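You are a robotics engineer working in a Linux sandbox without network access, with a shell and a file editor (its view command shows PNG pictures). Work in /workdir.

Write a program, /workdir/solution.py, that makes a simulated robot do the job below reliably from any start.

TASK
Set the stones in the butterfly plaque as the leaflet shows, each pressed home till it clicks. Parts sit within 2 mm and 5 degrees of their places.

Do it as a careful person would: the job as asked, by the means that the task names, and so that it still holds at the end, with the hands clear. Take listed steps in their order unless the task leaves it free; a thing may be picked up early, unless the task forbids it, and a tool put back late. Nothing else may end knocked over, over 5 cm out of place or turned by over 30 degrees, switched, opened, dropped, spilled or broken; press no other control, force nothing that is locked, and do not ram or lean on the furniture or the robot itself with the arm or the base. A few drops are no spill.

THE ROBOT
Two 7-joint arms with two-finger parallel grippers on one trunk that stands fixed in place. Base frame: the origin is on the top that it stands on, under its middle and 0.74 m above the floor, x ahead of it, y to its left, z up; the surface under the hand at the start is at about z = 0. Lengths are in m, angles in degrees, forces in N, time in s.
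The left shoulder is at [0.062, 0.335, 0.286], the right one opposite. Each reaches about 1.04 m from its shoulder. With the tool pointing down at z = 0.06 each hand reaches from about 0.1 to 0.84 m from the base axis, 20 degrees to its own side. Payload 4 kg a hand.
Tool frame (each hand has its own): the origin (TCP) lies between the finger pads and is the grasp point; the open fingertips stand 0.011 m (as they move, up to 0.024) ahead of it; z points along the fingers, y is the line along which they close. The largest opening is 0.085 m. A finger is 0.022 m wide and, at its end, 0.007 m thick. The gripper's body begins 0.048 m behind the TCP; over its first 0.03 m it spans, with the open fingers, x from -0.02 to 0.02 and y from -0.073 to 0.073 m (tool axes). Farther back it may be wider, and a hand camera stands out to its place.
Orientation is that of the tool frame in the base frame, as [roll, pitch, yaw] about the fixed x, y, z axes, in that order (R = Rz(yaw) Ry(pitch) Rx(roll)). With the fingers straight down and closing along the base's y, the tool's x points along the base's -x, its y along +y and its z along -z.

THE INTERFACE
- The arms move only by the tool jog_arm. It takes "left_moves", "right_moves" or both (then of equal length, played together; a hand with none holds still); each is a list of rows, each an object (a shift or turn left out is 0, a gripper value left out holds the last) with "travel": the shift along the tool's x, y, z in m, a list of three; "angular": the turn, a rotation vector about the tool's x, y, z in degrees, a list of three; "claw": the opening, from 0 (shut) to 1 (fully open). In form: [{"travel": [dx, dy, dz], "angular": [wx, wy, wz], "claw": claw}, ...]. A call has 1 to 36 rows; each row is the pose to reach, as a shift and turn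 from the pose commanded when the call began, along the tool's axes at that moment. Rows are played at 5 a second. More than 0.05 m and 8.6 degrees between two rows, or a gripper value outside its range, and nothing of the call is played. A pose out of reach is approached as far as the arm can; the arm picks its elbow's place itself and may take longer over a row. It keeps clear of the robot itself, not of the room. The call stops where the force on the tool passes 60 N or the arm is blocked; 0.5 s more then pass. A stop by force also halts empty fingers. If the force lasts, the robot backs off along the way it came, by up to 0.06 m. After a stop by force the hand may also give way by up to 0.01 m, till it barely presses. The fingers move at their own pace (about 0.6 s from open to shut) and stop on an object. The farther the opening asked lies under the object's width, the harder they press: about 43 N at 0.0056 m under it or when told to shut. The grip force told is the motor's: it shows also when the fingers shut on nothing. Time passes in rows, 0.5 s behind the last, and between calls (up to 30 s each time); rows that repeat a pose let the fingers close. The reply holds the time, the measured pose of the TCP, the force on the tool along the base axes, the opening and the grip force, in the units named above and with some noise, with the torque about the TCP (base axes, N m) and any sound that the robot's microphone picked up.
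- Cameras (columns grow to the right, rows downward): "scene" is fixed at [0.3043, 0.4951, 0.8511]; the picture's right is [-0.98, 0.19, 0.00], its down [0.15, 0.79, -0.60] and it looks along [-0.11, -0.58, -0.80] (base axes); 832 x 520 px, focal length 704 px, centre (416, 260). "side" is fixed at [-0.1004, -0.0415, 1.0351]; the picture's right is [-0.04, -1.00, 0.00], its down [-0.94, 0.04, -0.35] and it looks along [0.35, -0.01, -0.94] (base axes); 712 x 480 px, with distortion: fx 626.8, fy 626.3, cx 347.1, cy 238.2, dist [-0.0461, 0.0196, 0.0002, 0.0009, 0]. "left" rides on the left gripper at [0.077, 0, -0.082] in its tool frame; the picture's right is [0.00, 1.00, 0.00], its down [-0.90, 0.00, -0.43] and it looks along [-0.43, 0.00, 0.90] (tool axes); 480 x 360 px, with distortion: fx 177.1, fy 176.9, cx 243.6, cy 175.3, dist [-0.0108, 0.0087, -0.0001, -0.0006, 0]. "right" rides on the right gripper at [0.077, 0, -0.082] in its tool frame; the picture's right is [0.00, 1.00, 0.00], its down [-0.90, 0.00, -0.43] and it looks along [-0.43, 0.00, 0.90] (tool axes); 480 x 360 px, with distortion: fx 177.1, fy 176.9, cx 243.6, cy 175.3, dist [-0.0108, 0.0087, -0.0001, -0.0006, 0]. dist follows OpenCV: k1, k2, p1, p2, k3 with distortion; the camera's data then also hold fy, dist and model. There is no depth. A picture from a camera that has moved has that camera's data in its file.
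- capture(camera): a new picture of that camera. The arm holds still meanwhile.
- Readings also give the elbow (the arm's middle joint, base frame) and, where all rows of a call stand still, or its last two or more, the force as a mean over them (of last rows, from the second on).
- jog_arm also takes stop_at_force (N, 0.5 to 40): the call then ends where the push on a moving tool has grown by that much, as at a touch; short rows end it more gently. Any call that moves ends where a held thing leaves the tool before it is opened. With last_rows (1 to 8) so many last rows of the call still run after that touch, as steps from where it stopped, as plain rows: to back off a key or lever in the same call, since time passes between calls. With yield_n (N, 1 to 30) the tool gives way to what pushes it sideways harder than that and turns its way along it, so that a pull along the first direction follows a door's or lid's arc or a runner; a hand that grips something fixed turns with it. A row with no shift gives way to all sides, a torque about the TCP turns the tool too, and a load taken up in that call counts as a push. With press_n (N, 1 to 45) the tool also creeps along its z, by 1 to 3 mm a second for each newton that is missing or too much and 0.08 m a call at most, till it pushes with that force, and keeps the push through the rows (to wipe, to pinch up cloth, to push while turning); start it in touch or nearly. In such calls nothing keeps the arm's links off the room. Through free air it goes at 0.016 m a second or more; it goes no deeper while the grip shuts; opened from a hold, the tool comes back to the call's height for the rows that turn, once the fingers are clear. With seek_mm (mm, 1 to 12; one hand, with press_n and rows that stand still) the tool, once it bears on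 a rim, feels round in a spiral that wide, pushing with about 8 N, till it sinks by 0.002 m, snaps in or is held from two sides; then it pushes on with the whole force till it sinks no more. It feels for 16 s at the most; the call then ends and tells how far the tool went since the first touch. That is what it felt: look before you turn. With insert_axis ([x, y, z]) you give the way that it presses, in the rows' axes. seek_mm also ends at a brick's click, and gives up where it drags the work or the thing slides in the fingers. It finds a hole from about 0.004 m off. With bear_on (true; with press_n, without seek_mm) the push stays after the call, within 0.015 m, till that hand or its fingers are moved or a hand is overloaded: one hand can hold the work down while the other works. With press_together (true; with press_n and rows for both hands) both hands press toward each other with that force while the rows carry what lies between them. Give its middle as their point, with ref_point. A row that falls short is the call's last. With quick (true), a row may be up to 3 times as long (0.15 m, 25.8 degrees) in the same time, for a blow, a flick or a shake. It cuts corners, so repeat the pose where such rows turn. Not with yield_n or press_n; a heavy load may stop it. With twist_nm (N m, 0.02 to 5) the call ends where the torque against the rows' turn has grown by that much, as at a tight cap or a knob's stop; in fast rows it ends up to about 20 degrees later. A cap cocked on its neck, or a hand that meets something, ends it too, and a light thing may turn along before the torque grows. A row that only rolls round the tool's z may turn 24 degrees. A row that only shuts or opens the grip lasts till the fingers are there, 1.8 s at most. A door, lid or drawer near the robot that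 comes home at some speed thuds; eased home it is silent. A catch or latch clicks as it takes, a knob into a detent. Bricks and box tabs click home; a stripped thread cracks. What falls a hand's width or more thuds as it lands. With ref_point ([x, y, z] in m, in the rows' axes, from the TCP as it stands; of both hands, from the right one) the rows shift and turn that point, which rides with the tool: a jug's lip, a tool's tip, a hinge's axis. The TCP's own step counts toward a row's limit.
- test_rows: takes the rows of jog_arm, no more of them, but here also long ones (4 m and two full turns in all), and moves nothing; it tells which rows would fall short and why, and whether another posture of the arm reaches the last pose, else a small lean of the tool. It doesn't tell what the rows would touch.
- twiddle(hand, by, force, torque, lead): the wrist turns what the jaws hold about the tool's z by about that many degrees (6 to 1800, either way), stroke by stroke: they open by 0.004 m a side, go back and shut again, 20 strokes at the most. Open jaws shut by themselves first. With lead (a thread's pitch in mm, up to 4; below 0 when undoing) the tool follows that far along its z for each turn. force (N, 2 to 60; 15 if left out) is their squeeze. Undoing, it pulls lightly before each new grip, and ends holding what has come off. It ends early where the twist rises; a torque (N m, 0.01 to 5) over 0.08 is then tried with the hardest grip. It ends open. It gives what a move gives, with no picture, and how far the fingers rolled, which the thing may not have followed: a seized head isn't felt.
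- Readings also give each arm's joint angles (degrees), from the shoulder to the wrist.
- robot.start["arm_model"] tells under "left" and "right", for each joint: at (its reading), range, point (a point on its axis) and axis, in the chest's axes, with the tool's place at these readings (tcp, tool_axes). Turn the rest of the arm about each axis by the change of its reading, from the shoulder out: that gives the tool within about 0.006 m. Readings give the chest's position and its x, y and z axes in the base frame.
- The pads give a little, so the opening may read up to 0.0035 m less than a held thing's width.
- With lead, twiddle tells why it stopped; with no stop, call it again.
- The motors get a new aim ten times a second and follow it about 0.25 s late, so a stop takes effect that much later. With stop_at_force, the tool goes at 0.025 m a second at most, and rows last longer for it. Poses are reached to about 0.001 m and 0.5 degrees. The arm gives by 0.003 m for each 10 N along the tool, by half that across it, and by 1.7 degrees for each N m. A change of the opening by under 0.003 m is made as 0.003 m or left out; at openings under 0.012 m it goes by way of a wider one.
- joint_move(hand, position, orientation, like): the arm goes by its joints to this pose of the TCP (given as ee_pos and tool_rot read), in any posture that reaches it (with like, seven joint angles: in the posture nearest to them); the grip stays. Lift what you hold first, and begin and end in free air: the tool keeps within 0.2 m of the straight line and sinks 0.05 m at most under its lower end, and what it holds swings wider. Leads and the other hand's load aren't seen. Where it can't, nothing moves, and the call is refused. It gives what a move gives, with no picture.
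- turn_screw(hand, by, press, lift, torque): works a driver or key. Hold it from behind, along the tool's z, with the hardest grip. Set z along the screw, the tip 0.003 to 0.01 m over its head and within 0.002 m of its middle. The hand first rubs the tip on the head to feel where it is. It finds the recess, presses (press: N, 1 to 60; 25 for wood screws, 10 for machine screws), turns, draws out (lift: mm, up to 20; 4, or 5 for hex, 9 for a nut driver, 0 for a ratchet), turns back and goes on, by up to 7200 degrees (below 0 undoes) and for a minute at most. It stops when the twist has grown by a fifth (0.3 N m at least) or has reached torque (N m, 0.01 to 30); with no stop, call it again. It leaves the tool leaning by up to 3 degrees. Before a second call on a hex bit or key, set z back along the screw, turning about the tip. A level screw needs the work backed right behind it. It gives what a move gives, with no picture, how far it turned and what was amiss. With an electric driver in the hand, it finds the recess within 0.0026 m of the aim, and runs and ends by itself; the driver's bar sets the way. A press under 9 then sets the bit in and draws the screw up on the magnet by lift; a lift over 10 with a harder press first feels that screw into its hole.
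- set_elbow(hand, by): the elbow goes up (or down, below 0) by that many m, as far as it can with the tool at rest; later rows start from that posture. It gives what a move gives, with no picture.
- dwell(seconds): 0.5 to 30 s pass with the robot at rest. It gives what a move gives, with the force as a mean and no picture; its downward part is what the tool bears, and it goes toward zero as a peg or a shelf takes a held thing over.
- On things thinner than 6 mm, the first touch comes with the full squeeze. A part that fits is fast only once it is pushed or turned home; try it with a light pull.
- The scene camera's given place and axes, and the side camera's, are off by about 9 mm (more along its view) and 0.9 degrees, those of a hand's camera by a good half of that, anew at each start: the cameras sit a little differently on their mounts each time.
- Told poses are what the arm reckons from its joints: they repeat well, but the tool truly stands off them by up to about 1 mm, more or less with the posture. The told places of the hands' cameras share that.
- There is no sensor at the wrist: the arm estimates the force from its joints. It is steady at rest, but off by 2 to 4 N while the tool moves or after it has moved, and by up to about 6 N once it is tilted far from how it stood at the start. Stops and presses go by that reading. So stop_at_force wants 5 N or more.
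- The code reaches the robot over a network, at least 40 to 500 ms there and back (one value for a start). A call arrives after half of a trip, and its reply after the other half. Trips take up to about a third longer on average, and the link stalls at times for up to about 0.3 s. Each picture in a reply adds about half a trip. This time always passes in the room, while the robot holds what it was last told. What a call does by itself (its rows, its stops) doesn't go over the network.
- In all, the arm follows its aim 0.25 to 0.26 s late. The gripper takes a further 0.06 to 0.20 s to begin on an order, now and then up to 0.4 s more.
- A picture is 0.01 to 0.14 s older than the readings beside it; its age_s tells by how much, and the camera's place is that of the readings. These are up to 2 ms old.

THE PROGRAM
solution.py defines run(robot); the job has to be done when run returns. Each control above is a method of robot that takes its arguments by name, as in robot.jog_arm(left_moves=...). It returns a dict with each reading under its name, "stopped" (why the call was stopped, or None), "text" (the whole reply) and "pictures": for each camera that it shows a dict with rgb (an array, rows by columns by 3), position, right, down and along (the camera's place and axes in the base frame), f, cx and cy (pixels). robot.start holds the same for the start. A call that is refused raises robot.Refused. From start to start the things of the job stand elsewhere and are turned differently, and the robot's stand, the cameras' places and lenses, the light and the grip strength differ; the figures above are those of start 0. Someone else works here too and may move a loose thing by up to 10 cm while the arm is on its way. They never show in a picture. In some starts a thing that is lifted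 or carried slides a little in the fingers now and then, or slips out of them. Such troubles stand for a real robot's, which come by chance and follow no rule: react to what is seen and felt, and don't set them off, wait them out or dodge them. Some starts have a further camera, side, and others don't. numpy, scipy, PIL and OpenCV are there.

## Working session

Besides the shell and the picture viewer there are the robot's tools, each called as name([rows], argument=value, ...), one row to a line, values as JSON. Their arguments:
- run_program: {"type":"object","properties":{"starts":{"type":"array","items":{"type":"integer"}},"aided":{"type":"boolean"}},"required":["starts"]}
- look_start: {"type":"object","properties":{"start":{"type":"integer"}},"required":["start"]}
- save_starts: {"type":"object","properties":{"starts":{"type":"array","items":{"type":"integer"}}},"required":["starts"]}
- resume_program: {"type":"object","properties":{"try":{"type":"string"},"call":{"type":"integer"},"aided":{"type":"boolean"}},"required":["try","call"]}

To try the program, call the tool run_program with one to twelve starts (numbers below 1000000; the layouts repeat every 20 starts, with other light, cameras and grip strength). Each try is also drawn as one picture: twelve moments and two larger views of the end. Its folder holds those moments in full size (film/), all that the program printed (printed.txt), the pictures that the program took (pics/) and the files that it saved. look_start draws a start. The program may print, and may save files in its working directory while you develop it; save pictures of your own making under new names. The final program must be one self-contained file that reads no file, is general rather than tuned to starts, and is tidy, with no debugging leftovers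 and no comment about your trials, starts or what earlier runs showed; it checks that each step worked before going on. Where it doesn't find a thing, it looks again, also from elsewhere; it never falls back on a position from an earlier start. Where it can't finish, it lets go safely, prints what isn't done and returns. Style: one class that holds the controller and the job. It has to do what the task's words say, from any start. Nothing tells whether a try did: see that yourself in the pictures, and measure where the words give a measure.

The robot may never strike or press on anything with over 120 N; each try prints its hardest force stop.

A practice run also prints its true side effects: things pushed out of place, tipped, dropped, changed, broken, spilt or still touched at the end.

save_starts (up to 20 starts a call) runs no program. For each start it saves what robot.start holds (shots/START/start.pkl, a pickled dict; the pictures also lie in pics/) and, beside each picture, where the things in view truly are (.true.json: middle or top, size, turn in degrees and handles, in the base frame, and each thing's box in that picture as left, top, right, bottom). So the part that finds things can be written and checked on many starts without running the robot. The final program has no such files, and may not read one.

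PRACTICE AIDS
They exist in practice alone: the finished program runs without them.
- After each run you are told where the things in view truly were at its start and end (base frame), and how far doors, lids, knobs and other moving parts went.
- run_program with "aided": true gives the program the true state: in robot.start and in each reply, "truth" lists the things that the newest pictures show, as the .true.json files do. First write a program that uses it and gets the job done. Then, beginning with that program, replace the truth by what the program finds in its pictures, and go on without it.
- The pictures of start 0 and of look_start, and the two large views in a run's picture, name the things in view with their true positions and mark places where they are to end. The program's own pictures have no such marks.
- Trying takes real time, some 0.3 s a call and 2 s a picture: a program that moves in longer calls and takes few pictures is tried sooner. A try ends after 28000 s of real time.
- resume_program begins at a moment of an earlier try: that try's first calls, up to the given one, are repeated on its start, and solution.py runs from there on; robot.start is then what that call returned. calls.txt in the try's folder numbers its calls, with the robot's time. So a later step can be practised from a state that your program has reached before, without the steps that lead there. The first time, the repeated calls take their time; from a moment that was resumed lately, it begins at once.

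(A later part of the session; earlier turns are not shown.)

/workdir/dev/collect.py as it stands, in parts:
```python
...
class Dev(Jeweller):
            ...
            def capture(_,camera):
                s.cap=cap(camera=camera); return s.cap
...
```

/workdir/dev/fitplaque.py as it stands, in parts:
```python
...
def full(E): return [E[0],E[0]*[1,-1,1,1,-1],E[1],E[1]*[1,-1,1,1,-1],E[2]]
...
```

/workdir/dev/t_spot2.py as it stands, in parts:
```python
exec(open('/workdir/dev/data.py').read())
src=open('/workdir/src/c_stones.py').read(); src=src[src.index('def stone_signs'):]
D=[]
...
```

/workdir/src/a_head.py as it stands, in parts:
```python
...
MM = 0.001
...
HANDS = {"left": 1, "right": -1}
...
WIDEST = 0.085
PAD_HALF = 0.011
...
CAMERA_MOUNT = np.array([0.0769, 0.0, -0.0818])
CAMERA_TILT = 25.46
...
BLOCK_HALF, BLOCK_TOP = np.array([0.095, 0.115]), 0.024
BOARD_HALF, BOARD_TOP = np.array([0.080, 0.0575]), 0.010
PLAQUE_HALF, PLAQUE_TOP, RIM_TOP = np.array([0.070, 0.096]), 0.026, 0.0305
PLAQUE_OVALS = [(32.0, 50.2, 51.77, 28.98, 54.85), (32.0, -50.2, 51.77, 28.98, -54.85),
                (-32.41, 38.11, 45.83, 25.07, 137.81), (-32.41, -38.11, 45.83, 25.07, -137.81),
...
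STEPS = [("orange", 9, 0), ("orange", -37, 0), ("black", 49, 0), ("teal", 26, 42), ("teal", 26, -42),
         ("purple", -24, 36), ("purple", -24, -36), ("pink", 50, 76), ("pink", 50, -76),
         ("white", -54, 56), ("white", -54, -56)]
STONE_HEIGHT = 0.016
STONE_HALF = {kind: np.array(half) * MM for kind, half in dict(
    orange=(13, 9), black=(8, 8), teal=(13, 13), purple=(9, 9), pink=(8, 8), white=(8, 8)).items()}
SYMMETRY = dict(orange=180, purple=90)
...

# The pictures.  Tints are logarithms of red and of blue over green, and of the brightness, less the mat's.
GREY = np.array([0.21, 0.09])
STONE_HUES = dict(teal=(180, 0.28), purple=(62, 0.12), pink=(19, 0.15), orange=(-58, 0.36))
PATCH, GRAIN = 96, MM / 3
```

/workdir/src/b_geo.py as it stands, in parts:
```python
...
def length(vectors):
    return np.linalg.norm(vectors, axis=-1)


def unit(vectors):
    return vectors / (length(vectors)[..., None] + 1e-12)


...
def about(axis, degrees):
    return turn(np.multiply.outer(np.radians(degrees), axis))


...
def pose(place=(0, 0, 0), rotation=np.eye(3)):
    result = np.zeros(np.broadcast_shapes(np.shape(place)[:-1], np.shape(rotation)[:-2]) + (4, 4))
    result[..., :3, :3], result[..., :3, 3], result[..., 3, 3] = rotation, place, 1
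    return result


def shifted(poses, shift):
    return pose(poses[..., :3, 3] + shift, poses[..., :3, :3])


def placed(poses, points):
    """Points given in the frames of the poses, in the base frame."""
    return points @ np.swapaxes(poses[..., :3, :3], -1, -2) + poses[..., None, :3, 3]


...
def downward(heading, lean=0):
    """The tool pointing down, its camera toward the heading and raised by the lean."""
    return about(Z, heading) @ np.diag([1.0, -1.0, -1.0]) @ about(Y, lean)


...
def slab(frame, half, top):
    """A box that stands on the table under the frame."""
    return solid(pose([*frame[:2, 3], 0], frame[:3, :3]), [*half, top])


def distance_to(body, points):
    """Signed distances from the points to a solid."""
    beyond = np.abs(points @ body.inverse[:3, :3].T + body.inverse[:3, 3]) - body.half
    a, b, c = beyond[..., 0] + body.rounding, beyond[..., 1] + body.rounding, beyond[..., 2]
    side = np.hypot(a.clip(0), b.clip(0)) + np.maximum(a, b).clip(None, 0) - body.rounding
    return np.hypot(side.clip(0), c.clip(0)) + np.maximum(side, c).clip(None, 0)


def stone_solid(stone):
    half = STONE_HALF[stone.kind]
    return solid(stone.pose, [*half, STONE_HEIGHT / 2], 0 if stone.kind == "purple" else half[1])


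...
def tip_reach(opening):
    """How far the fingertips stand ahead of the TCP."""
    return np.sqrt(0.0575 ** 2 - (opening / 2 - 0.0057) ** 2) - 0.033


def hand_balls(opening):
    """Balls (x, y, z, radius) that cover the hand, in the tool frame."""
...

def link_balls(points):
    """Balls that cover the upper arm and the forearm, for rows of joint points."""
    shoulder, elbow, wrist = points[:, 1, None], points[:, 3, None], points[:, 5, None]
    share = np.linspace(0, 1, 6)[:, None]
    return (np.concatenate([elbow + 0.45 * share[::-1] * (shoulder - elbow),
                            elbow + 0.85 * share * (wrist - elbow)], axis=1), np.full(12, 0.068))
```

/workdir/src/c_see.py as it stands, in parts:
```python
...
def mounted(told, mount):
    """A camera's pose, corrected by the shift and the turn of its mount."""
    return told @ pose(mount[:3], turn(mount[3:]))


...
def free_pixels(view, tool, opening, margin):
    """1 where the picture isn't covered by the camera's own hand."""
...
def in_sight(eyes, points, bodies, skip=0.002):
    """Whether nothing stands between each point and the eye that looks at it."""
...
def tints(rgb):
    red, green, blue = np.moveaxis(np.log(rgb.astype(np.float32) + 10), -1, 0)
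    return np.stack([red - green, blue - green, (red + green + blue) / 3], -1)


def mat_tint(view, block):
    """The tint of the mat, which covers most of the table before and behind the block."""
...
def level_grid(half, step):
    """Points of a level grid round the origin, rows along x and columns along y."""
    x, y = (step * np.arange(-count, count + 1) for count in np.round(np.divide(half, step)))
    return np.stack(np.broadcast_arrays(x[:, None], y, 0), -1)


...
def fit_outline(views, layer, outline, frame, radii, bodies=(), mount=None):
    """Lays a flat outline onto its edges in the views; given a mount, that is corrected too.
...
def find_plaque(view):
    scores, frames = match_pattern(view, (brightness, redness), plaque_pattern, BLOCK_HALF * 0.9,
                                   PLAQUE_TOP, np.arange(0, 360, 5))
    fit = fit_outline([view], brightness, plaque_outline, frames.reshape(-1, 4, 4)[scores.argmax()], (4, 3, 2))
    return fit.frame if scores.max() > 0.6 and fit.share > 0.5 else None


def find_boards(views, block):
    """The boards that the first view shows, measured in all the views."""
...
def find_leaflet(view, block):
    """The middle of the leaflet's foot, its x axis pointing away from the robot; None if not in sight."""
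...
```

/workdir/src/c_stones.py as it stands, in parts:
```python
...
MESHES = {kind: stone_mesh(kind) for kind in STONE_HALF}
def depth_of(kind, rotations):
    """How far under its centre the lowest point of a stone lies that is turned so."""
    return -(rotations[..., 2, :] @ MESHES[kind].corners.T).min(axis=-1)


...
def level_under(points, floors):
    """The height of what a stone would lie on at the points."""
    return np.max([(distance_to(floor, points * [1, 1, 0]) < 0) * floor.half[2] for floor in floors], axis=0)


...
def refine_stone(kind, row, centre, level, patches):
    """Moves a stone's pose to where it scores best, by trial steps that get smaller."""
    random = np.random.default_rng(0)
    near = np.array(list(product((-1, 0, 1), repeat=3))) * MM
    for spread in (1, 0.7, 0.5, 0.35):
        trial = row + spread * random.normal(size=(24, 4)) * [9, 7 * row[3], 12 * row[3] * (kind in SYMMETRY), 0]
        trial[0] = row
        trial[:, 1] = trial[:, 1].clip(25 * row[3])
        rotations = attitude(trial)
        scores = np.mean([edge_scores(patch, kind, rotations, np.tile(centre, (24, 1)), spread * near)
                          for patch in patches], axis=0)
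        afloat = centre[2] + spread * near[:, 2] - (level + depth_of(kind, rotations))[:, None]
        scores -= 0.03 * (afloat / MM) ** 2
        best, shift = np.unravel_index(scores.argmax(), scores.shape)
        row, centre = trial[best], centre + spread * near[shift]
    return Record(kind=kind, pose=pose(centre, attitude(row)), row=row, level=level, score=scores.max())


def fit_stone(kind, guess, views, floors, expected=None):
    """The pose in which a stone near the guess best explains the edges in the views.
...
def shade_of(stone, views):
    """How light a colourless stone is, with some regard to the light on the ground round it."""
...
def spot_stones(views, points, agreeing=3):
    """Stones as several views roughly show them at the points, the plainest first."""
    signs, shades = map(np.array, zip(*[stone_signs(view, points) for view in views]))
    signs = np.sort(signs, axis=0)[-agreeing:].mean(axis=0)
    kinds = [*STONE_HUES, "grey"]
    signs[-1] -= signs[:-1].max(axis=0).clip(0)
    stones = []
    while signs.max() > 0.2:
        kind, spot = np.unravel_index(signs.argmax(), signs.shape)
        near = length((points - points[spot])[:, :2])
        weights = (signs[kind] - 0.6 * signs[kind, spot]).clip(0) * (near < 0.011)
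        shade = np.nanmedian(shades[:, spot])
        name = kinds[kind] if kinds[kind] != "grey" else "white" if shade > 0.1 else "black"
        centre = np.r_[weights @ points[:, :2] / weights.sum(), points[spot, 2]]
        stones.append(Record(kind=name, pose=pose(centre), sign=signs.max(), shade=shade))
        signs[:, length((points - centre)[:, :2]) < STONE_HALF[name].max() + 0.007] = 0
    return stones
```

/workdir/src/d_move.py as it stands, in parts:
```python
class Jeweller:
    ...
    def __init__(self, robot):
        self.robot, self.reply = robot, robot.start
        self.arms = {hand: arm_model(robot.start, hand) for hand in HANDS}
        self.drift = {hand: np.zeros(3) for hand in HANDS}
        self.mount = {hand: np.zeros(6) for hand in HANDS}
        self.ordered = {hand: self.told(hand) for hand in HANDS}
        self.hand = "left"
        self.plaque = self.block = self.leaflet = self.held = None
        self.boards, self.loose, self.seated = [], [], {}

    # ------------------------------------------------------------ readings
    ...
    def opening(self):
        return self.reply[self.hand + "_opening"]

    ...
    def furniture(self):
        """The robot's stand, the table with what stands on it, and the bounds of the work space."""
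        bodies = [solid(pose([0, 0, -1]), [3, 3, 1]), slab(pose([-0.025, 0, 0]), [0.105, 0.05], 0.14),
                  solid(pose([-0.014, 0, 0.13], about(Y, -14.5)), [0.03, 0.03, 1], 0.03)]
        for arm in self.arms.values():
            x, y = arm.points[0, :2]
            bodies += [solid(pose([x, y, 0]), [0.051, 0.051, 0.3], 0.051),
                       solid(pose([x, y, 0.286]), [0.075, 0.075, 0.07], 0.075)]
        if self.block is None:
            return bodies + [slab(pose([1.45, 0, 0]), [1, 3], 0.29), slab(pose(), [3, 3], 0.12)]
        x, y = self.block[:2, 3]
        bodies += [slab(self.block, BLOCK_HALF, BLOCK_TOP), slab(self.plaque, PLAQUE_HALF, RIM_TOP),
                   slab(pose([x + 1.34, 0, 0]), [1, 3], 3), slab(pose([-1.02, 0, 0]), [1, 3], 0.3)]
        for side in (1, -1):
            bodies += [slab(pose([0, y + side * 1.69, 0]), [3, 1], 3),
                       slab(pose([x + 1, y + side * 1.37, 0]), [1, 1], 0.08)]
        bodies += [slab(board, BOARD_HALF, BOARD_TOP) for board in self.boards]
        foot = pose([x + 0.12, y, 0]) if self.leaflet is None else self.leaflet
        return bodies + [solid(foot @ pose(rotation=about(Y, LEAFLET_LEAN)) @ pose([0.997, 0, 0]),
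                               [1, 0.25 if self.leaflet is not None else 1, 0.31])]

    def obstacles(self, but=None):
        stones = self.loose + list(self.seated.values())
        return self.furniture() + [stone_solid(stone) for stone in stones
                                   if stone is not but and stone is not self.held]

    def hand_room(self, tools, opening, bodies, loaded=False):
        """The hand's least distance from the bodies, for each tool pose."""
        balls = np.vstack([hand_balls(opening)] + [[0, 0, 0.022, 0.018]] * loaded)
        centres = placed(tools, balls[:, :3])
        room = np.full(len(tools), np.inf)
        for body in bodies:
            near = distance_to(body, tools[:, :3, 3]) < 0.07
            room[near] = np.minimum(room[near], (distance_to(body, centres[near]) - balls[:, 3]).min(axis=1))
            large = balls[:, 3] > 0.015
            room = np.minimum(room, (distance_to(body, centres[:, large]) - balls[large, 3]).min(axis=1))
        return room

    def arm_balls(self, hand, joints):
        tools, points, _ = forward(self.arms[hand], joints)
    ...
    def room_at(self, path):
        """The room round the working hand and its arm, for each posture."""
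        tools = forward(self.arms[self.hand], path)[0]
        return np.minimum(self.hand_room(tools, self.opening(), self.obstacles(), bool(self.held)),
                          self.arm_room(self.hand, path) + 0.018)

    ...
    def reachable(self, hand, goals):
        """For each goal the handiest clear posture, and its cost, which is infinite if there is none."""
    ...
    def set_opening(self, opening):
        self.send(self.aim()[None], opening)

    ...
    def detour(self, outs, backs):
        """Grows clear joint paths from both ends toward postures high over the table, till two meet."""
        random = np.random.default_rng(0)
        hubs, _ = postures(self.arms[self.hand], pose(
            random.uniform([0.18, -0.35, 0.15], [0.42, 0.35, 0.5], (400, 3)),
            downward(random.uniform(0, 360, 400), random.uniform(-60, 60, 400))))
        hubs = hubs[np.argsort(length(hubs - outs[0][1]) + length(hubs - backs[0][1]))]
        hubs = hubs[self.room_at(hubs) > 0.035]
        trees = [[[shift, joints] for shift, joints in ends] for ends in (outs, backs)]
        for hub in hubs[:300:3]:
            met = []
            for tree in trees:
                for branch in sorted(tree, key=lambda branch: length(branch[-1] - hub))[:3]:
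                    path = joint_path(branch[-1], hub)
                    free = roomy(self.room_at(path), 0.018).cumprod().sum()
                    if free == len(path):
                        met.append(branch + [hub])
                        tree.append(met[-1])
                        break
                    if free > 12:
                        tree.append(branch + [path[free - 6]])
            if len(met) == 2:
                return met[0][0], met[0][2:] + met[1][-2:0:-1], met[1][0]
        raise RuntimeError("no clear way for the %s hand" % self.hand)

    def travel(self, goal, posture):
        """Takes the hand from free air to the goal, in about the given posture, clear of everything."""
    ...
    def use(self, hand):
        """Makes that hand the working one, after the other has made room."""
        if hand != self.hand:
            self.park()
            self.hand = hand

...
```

```bash
cd /workdir && cat > src/c_tongs.py <<'E'


# ---------------------------------------------------------------- ways to hold a stone

def tilt_of(rotations):
    return np.degrees(np.arccos(rotations[..., 2, 2].clip(-1, 1)))


def pairs(one, other):
    return np.array(list(product(one, other)), float).T


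def grips_of(stone, turns, asides, depths):
    """Tool poses in the stone's frame, and the widths there, for each turn of the tool and each offset.

    The fingertips pass the stone's middle by the depth, and the pads stand aside of it.
    """
    spans = MESHES[stone.kind].corners @ turns[..., 1].T
    widths = np.ptp(spans, axis=0)
    aside, depth = pairs(asides, depths)
    local = np.broadcast_arrays(aside, spans.max(axis=0)[:, None] - widths[:, None] / 2,
                                depth - tip_reach(widths)[:, None])
    return pose(np.stack(local, -1) @ np.swapaxes(turns, 1, 2), turns[:, None]), widths


def upright_grips(stone):
    """Grips from straight above that leave the foot of the stone free for its setting."""
    turns = downward(np.arange(0, 360, SYMMETRY.get(stone.kind, 15)))
    asides = np.arange(-6, 6.1, 1.5) * MM
    grips, widths = grips_of(stone, turns, asides, [STONE_HEIGHT / 2 - FREE_FOOT])
    return grips, widths, np.tile((asides / 0.004) ** 2, (len(turns), 1))


def turning_grips(stone):
    """Grips to move a stone with: square on its wall or, at a cost, across it any way."""
    rotation = stone.pose[:3, :3]
    square = downward(*pairs(range(0, 360, 90 if stone.kind in SYMMETRY else 15), np.arange(-180, 180, 7.5)))
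    rough = rotation.T @ downward(*pairs(range(0, 360, 15), (-30, -15, 0, 15, 30, 45)))
    turns = np.concatenate([square, rough])
    lean, slope, upward = (rotation[2] @ turns).T
    keep = (lean > -0.62) & (np.abs(slope) < (0.53 if stone.kind in SYMMETRY else 0.3)) & (upward < -0.48)
    is_rough = (np.arange(len(turns)) >= len(square))[keep]
    turns, lean, slope = turns[keep], lean[keep], slope[keep]
    asides, depths = np.arange(-8, 8.1, 2) * MM, np.arange(-1.5, 7.6, 1.5) * MM
    grips, widths = grips_of(stone, turns, asides, depths)
    aside, depth = pairs(asides, depths)
    wall = np.linspace(np.where(is_rough, -3.5, -7), 3.5, 22).T[:, None, :, None] * turns[:, None, None, 2] * MM
    held = ((np.abs(wall[..., 0] - aside[:, None]) < PAD_HALF - 1.5 * MM)
            & (wall[..., 2] < depth[:, None] - 1.5 * MM)).mean(axis=-1)
    cost = np.where(held > 0.1, 3 * np.exp(-4 * held), np.inf) + 0.3 * (aside / 0.008) ** 2
    return grips, widths, cost + (4 * is_rough + 4 * slope ** 2 + 0.4 * lean ** 2)[:, None]


def releases(kind, grips, widths):
    """For each grip: the best lean to let go with, the TCP's height over the ground then, and the cost."""
    tools = downward(0, LEANS)
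    stones = tools @ np.swapaxes(grips[:, :1, :3, :3], -1, -2)
    rise = stones[:, None, :, 2] @ grips[..., :3, 3, None] + depth_of(kind, stones)[:, None, :, None]
    fingers = np.array([(balls[:, 3] - tools[:, 2] @ balls[:, :3].T).max(axis=1) for balls in map(hand_balls, widths)])
    drop = (fingers[:, None] + 0.0016 - rise[..., 0]).clip(0.0005)
    tilt = tilt_of(stones)
    cost = np.interp(tilt, *np.transpose(TILT_COSTS)) + 0.4 * (LEANS / 60) ** 2
    if kind == "orange":
        cost += 3 * stones[..., 2, 0] ** 2
    cost = cost[:, None] + (drop / 0.003) ** 2
    best = cost.argmin(axis=-1)[..., None]
    return LEANS[best[..., 0]], *(np.take_along_axis(part, best, -1)[..., 0] for part in (rise[..., 0] + drop, cost))


def raised(tools, height):
    """The tool poses moved up as far as they can without going along the line on which the fingers close."""
    closing = tools[..., :3, 1]
    return shifted(tools, np.asarray(height)[..., None] * unit(Z - closing[..., 2:] * closing))
E
python3 - <<'E'
p='/workdir/src/a_head.py'; s=open(p).read()
s=s.replace("""
# The pictures.""","""
# The handling.  A stone that is let go at a tilt costs by how much is then still to do with it.
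FREE_FOOT, APPROACH = 0.0055, 0.035
LEANS = np.arange(-37.5, 61, 7.5)
TILT_COSTS = [(0, 0), (8, 0.1), (15, 0.3), (23, 0.8), (30, 2), (45, 6), (60, 5), (75, 3.4), (83, 3), (90, 3),
              (98, 3.5), (120, 7), (180, 6.5)]

# The pictures.""")
open(p,'w').write(s)
p='/workdir/src/d_move.py'; s=open(p).read()
rep=[("""        self.ordered = {hand""","""        self.white = {hand: np.zeros(3, np.float32) for hand in HANDS}
        self.ordered = {hand"""),
("""        self.boards, self.loose, self.seated = [], [], {}
""","""        self.boards, self.loose, self.phantoms = [], [], []
        self.done = self.mishaps = 0
        self.random = np.random.default_rng(0)
"""),
("""        bodies += [slab(self.block, BLOCK_HALF, BLOCK_TOP), slab(self.plaque, PLAQUE_HALF, RIM_TOP),
                   slab(pose""","""        bodies += [slab(self.block, BLOCK_HALF, PLAQUE_TOP),
                   slab(pose"""),
("""    def obstacles(self, but=None):
        stones = self.loose + list(self.seated.values())
        return self.furniture() + [stone_solid(stone) for stone in stones
                                   if stone is not but and stone is not self.held]
""","""    def seat(self, step):
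        \"\"\"The stone of that step as it is to sit in the plaque.\"\"\"
        kind, x, y = STEPS[step]
        return Record(kind=kind, pose=self.plaque @ pose([x * MM, y * MM, PLAQUE_TOP + STONE_HEIGHT / 2]))

    def stones(self, but=None):
        stones = self.loose + [self.seat(step) for step in range(self.done)]
        return [stone_solid(stone) for stone in stones if stone is not but and stone is not self.held]

    def obstacles(self, but=None):
        empty = [self.seat(step) for step in range(self.done, len(STEPS)) if self.block is not None]
        rims = [slab(seat.pose, STONE_HALF[seat.kind] + 0.002, RIM_TOP) for seat in empty]
        return self.furniture() + self.stones(but) + rims

    def floors(self):
        \"\"\"What a stone may lie on or lean against, besides the table.\"\"\"
        return [slab(board, BOARD_HALF, BOARD_TOP) for board in self.boards] + [
            slab(self.block, BLOCK_HALF, (BLOCK_TOP + PLAQUE_TOP) / 2), slab(self.plaque, PLAQUE_HALF, RIM_TOP)]
"""),
("""    def hand_room(self, tools, opening, bodies, loaded=False):
        \"\"\"The hand's least distance from the bodies, for each tool pose.\"\"\"
        balls = np.vstack([hand_balls(opening)] + [[0, 0, 0.022, 0.018]] * loaded)
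        centres = placed(tools, balls[:, :3])
        room = np.full(len(tools), np.inf)
        for body in bodies:
            near = distance_to(body, tools[:, :3, 3]) < 0.07
            room[near] = np.minimum(room[near], (distance_to(body, centres[near]) - balls[:, 3]).min(axis=1))
            large = balls[:, 3] > 0.015
            room = np.minimum(room, (distance_to(body, centres[:, large]) - balls[large, 3]).min(axis=1))
        return room

""",""),
("self.hand_room(","hand_room("),
("        random = np.random.default_rng(0)\n        hubs","        hubs"),
("            random.uniform(","            self.random.uniform("),
("downward(random.uniform(0, 360, 400), random.uniform(-60, 60, 400))","downward(*self.random.uniform([0, -60], [360, 60], (400, 2)).T)"),
]
for a,b in rep:
    assert a in s,a; s=s.replace(a,b)
open(p,'w').write(s)
p='/workdir/src/b_geo.py'; s=open(p).read()
s=s.replace('''def link_balls(points):''','''def hand_room(tools, opening, bodies, loaded=False):
    """The hand's least distance from the bodies, for each tool pose."""
    balls = np.vstack([hand_balls(opening)] + [[0, 0, 0.022, 0.018]] * loaded)
    centres, room = placed(tools, balls[:, :3]), np.full(len(tools), 0.05)
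    for body in bodies:
        distance = distance_to(body, tools[:, :3, 3])
        for part, reach in ((balls[:, 3] < 0.015, 0.07), (balls[:, 3] >= 0.015, 0.42)):
            near = distance < reach
            room[near] = np.minimum(room[near], (distance_to(body, centres[near][:, part]) - balls[part, 3]).min(axis=1))
    return room


def link_balls(points):''')
open(p,'w').write(s)
E
cat > src/e_look.py <<'E'

    # ------------------------------------------------------------ looking

    def look(self):
        """Takes a picture with the working hand's camera."""
        hand = self.hand
        picture = self.robot.capture(camera=hand)["pictures"][hand]
        axes = np.array([picture["right"], picture["down"], picture["along"]]).T
        told = pose(picture["position"], Rotation.from_matrix(axes).as_matrix())
        self.drift[hand] = told[:3, 3] - placed(self.told(hand), CAMERA_MOUNT[None])[0]
        view = Record(hand=hand, told=told, camera=mounted(told, self.mount[hand]), rgb=picture["rgb"],
                      tint=tints(picture["rgb"]) - self.white[hand],
                      focal=np.array([picture["f"], picture.get("fy", picture["f"])]),
                      centre=np.array([picture["cx"], picture["cy"]]),
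                      dist=np.array(picture.get("dist", np.zeros(5)), float))
        view.free = free_pixels(view, self.tool(), self.opening(), 5 if self.mount[hand].any() else 16)
        return view

    def look_from(self, tools, worth, hands):
        """A picture from that of the tool poses whose worth best pays for getting there; None if there is none."""
        choices = []
        for hand in hands:
            joints, cost = self.reachable(hand, tools)
            choices += [(cost[i] - worth[i], hand, tools[i], joints[i]) for i in np.flatnonzero(np.isfinite(cost))]
        for _, hand, tool, joints in sorted(choices, key=lambda choice: choice[0])[:15:5]:
            try:
                self.use(hand)
                if self.opening() < WIDEST - 0.005:
                    self.rise()
                    self.set_opening(WIDEST)
                self.travel(tool, joints)
                return self.look()
            except RuntimeError as trouble:
                print("Trying another way:", trouble)
        return None

    def view_of(self, target, heights, earlier=(), stone=None, hands=HANDS,
                headings=range(0, 360, 30), leans=(-20, 0, 25, 45)):
        """A picture of the target from a handy side that the earlier views don't show, or None.

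        The first view is a steep one.  The heights are those that the tool may take.
        """
        plans = np.array(list(product(headings, leans, heights, (-0.7, -0.3, 0.2, 0.6, 1.05),
                                      (0, 0.45, -0.45, 0.9, -0.9), [1])), float)
        rotation = downward(plans[:, 0], plans[:, 1])
        rise = plans[:, 2] + (rotation @ CAMERA_MOUNT)[:, 2] - target[2]
        sides = (about(Z, plans[:, 0]) @ plans[:, 3:, None])[..., 0]
        eyes = target + rise[:, None] * sides
        tools = pose(eyes - rotation @ CAMERA_MOUNT, rotation)
        local = (sides[:, None] @ rotation @ about(Y, -CAMERA_TILT))[:, 0]
        low, aside = -local[:, 0] / local[:, 2], np.abs(local[:, 1] / local[:, 2])
        good = (rise > 0.06) & (low > -0.6) & (aside < 0.95) & (low < np.where(aside < 0.1, 0.45, -0.05))
        good[good] = hand_room(tools[good], WIDEST, self.obstacles()) > 0.012
        if stone is not None and good.any():
            good[good] = in_sight(eyes[good], target[None], self.obstacles(but=stone), 0.01)
        if earlier:
            known = unit(np.array([view.camera[:3, 3] for view in earlier]) - target)
            novelty = np.arccos((unit(sides) @ known.T).max(axis=1).clip(-1, 1)).clip(0, 0.8) / 0.8
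        else:
            novelty = 1 / length(sides) ** 2
        worth = 4 * novelty * np.sqrt(rise.min().clip(0.08) / length(eyes - target))
        return self.look_from(tools[good], worth[good] + self.chance(good.sum()), hands)

    def chance(self, shape):
        """Noise on the choices, so that what went wrong is not tried again in just the same way."""
        return self.random.uniform(0, 0.3 * min(self.mishaps, 3), shape)

    def place_plaque(self, frame):
        self.plaque, self.block = frame, frame @ pose([-PLAQUE_AHEAD, 0, 0])

    def overview(self):
        """Finds the plaque and the leaflet from high above, and returns the picture."""
        places = [(0.3, y, 0.33) for y in (0, 0.12, -0.12)]
        if self.block is not None:
            places = [(*(self.block[:2, 3] + shift), 0.3) for shift in ((0.06, 0), (0.02, 0.08), (0.02, -0.08))]
        for place in places:
            view = self.look_from(pose(place, downward(np.array([0, 15, -15]))), [3, 0, 0], HANDS)
            if view is not None:
                if not self.white[view.hand].any():
                    view.tint -= np.median(view.tint[60:200, 60:420], axis=(0, 1))
                plaque = find_plaque(view)
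                if plaque is not None:
                    self.place_plaque(plaque)
                    leaflet = find_leaflet(view, self.block)
                    self.leaflet = self.leaflet if leaflet is None else leaflet
                    return view
        raise RuntimeError("the plaque is not in sight")

    def calibrate(self, hand):
        """Finds how the hand's camera sits on its mount, and how it renders the mat, from views of the plaque."""
        views, frame, mount = [], self.plaque, np.zeros(6)
        for heading, lean, heights in CALIBRATION_VIEWS:
            view = self.view_of(self.plaque[:3, 3] + PLAQUE_TOP * Z, heights, views[-1:] if lean else (), hands=[hand],
                                headings=HANDS[hand] * (heading + np.array([-15, 0, 15])), leans=[lean])
            if view is not None:
                view.camera = mounted(view.told, mount)
                views.append(view)
                fit = fit_outline(views, brightness, plaque_outline, frame,
                                  (10, 7, 4, 3, 2) if len(views) < 4 else (4, 3, 2), mount=mount)
                frame, mount = fit.frame, fit.mount
        if len(views) < 4 or fit.share < 0.75:
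            raise RuntimeError("the %s camera's views of the plaque do not agree" % hand)
        self.place_plaque(frame)
        self.white[hand] = np.median([mat_tint(view, self.block) for view in views], axis=0).astype(np.float32)
        self.mount[hand] = mount

    def survey(self, wide):
        """Finds everything on the table anew; a wide survey takes in the block and the table's far parts."""
        views = [self.overview()]
        spots = [(-0.09, 0.19), (0, 0.13), (0.09, 0.19), (0, 0.28)] + [(-0.1, 0.32), (0.08, 0.32), (-0.1, 0.04),
                                                                      (0.06, 0.04)] * wide
        for side, (x, y) in product(np.array([1, -1]) * HANDS[self.hand], spots):
            views.append(self.view_of(self.block[:3, 3] + [x, side * y, 0], (0.13, 0.16), leans=(0, 15)))
        views = [view for view in views if view is not None]
        self.boards = find_boards(views, self.block)
        floors = self.floors()
        points = level_grid((0.26, 0.45) if wide else (0.18, 0.36), 0.003).reshape(-1, 3) + self.block[:3, 3]
        points[:, 2] = level_under(points, floors[:-1]) + 0.009
        taken = self.furniture() + [stone_solid(self.seat(step)) for step in range(self.done)]
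        free = np.min([distance_to(body, points) for body in taken], axis=0) > 0.005
        found = spot_stones(views, points[free & (wide | (points[:, 2] < BLOCK_TOP))])
        self.loose = []
        for kinds in [[kind] for kind in STONE_HUES] + [["black", "white"]]:
            wanted = [kind for kind, _, _ in STEPS[self.done:] if kind in kinds]
            stones = [stone for stone in found if stone.kind in kinds][:3 * len(wanted)]
            if len(stones) > len(wanted):
                stones.sort(key=lambda stone: -self.credit(stone, views, floors))
            stones = sorted(stones[:len(wanted)], key=lambda stone: stone.shade)
            for stone, kind in zip(stones, wanted if len(stones) == len(wanted) else ()):
                stone.kind = kind
            self.loose += stones

    def credit(self, stone, views, floors):
        """How likely it is that a stone truly lies where it was spotted."""
        centre = stone.pose[:3, 3]
        views = sorted(views, key=lambda view: length(view.camera[:3, 3] - centre))[:4]
        doubts = sum(length(centre - phantom) < 0.012 for phantom in self.phantoms)
        return stone.sign + 5 * fit_stone(stone.kind, centre, views, floors).score - doubts

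    def recheck_boards(self, views, place):
        """Measures the boards near the place again, as these views show them."""
        for i, board in enumerate(self.boards):
            if distance_to(slab(board, BOARD_HALF, BOARD_TOP), place) < 0.04:
                fit = fit_outline(views, redness, board_outline, board, (5, 3, 2),
                                  [slab(self.block, BLOCK_HALF, BLOCK_TOP)])
                if fit.share > 0.5 and fit.count > 60:
                    self.boards[i] = fit.frame

    def measure(self, stone):
        """Looks at a stone from side after side till it is plain how it lies."""
        views, fit, guess = [], None, stone.pose[:3, 3]
        while len(views) < 7:
            view = self.view_of(guess, (0.055, 0.075, 0.10), views, stone, [views[0].hand] if views else HANDS)
            if view is None:
                break
            views.append(view)
            if len(views) == 2:
                points = guess + level_grid([0.024] * 2, 0.002).reshape(-1, 3)
                alike = [other for other in spot_stones(views, points, 2) if other.kind == stone.kind
                         or {other.kind, stone.kind} == {"black", "white"}]
                if alike:
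                    guess = min((other.pose[:3, 3] for other in alike), key=lambda place: length(place - guess))
                elif stone.kind in STONE_HUES:
                    break
            if len(views) >= 3:
                self.recheck_boards(views, guess)
                fit = fit_stone(stone.kind, guess, views, self.floors(), stone.expected)
                if fit.score < 0.15 or fit.lead > (0.16 if len(views) == 3 else 0.1):
                    break
        if fit is None or fit.score < 0.2:
            self.phantoms.append(guess)
            raise RuntimeError("the %s stone is not where it was seen" % stone.kind)
        stone.pose, stone.level = fit.pose, fit.level
        if stone.kind not in STONE_HUES:
            stone.kind = "white" if shade_of(stone, views) > -0.16 else "black"
E
python3 - <<'E'
p='/workdir/src/a_head.py'; s=open(p).read()
s=s.replace("""PLAQUE_OVALS =""","""PLAQUE_AHEAD = 0.00108
PLAQUE_OVALS =""")
s=s.replace("""PATCH, GRAIN = 96, MM / 3
""","""PATCH, GRAIN = 96, MM / 3
CALIBRATION_VIEWS = [(0, 0, [0.17]), (45, 0, [0.10, 0.13]), (-60, 0, [0.10, 0.13]), (-150, 0, [0.10, 0.13]),
                     (-90, -20, [0.12, 0.15]), (-90, 25, [0.09, 0.12])]
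""")
open(p,'w').write(s)
p='/workdir/src/c_stones.py'; s=open(p).read()
s=s.replace("sign=signs.max(), shade=shade))","sign=signs.max(), shade=shade, expected=None))")
open(p,'w').write(s)
E
```

```text
(no output)
```

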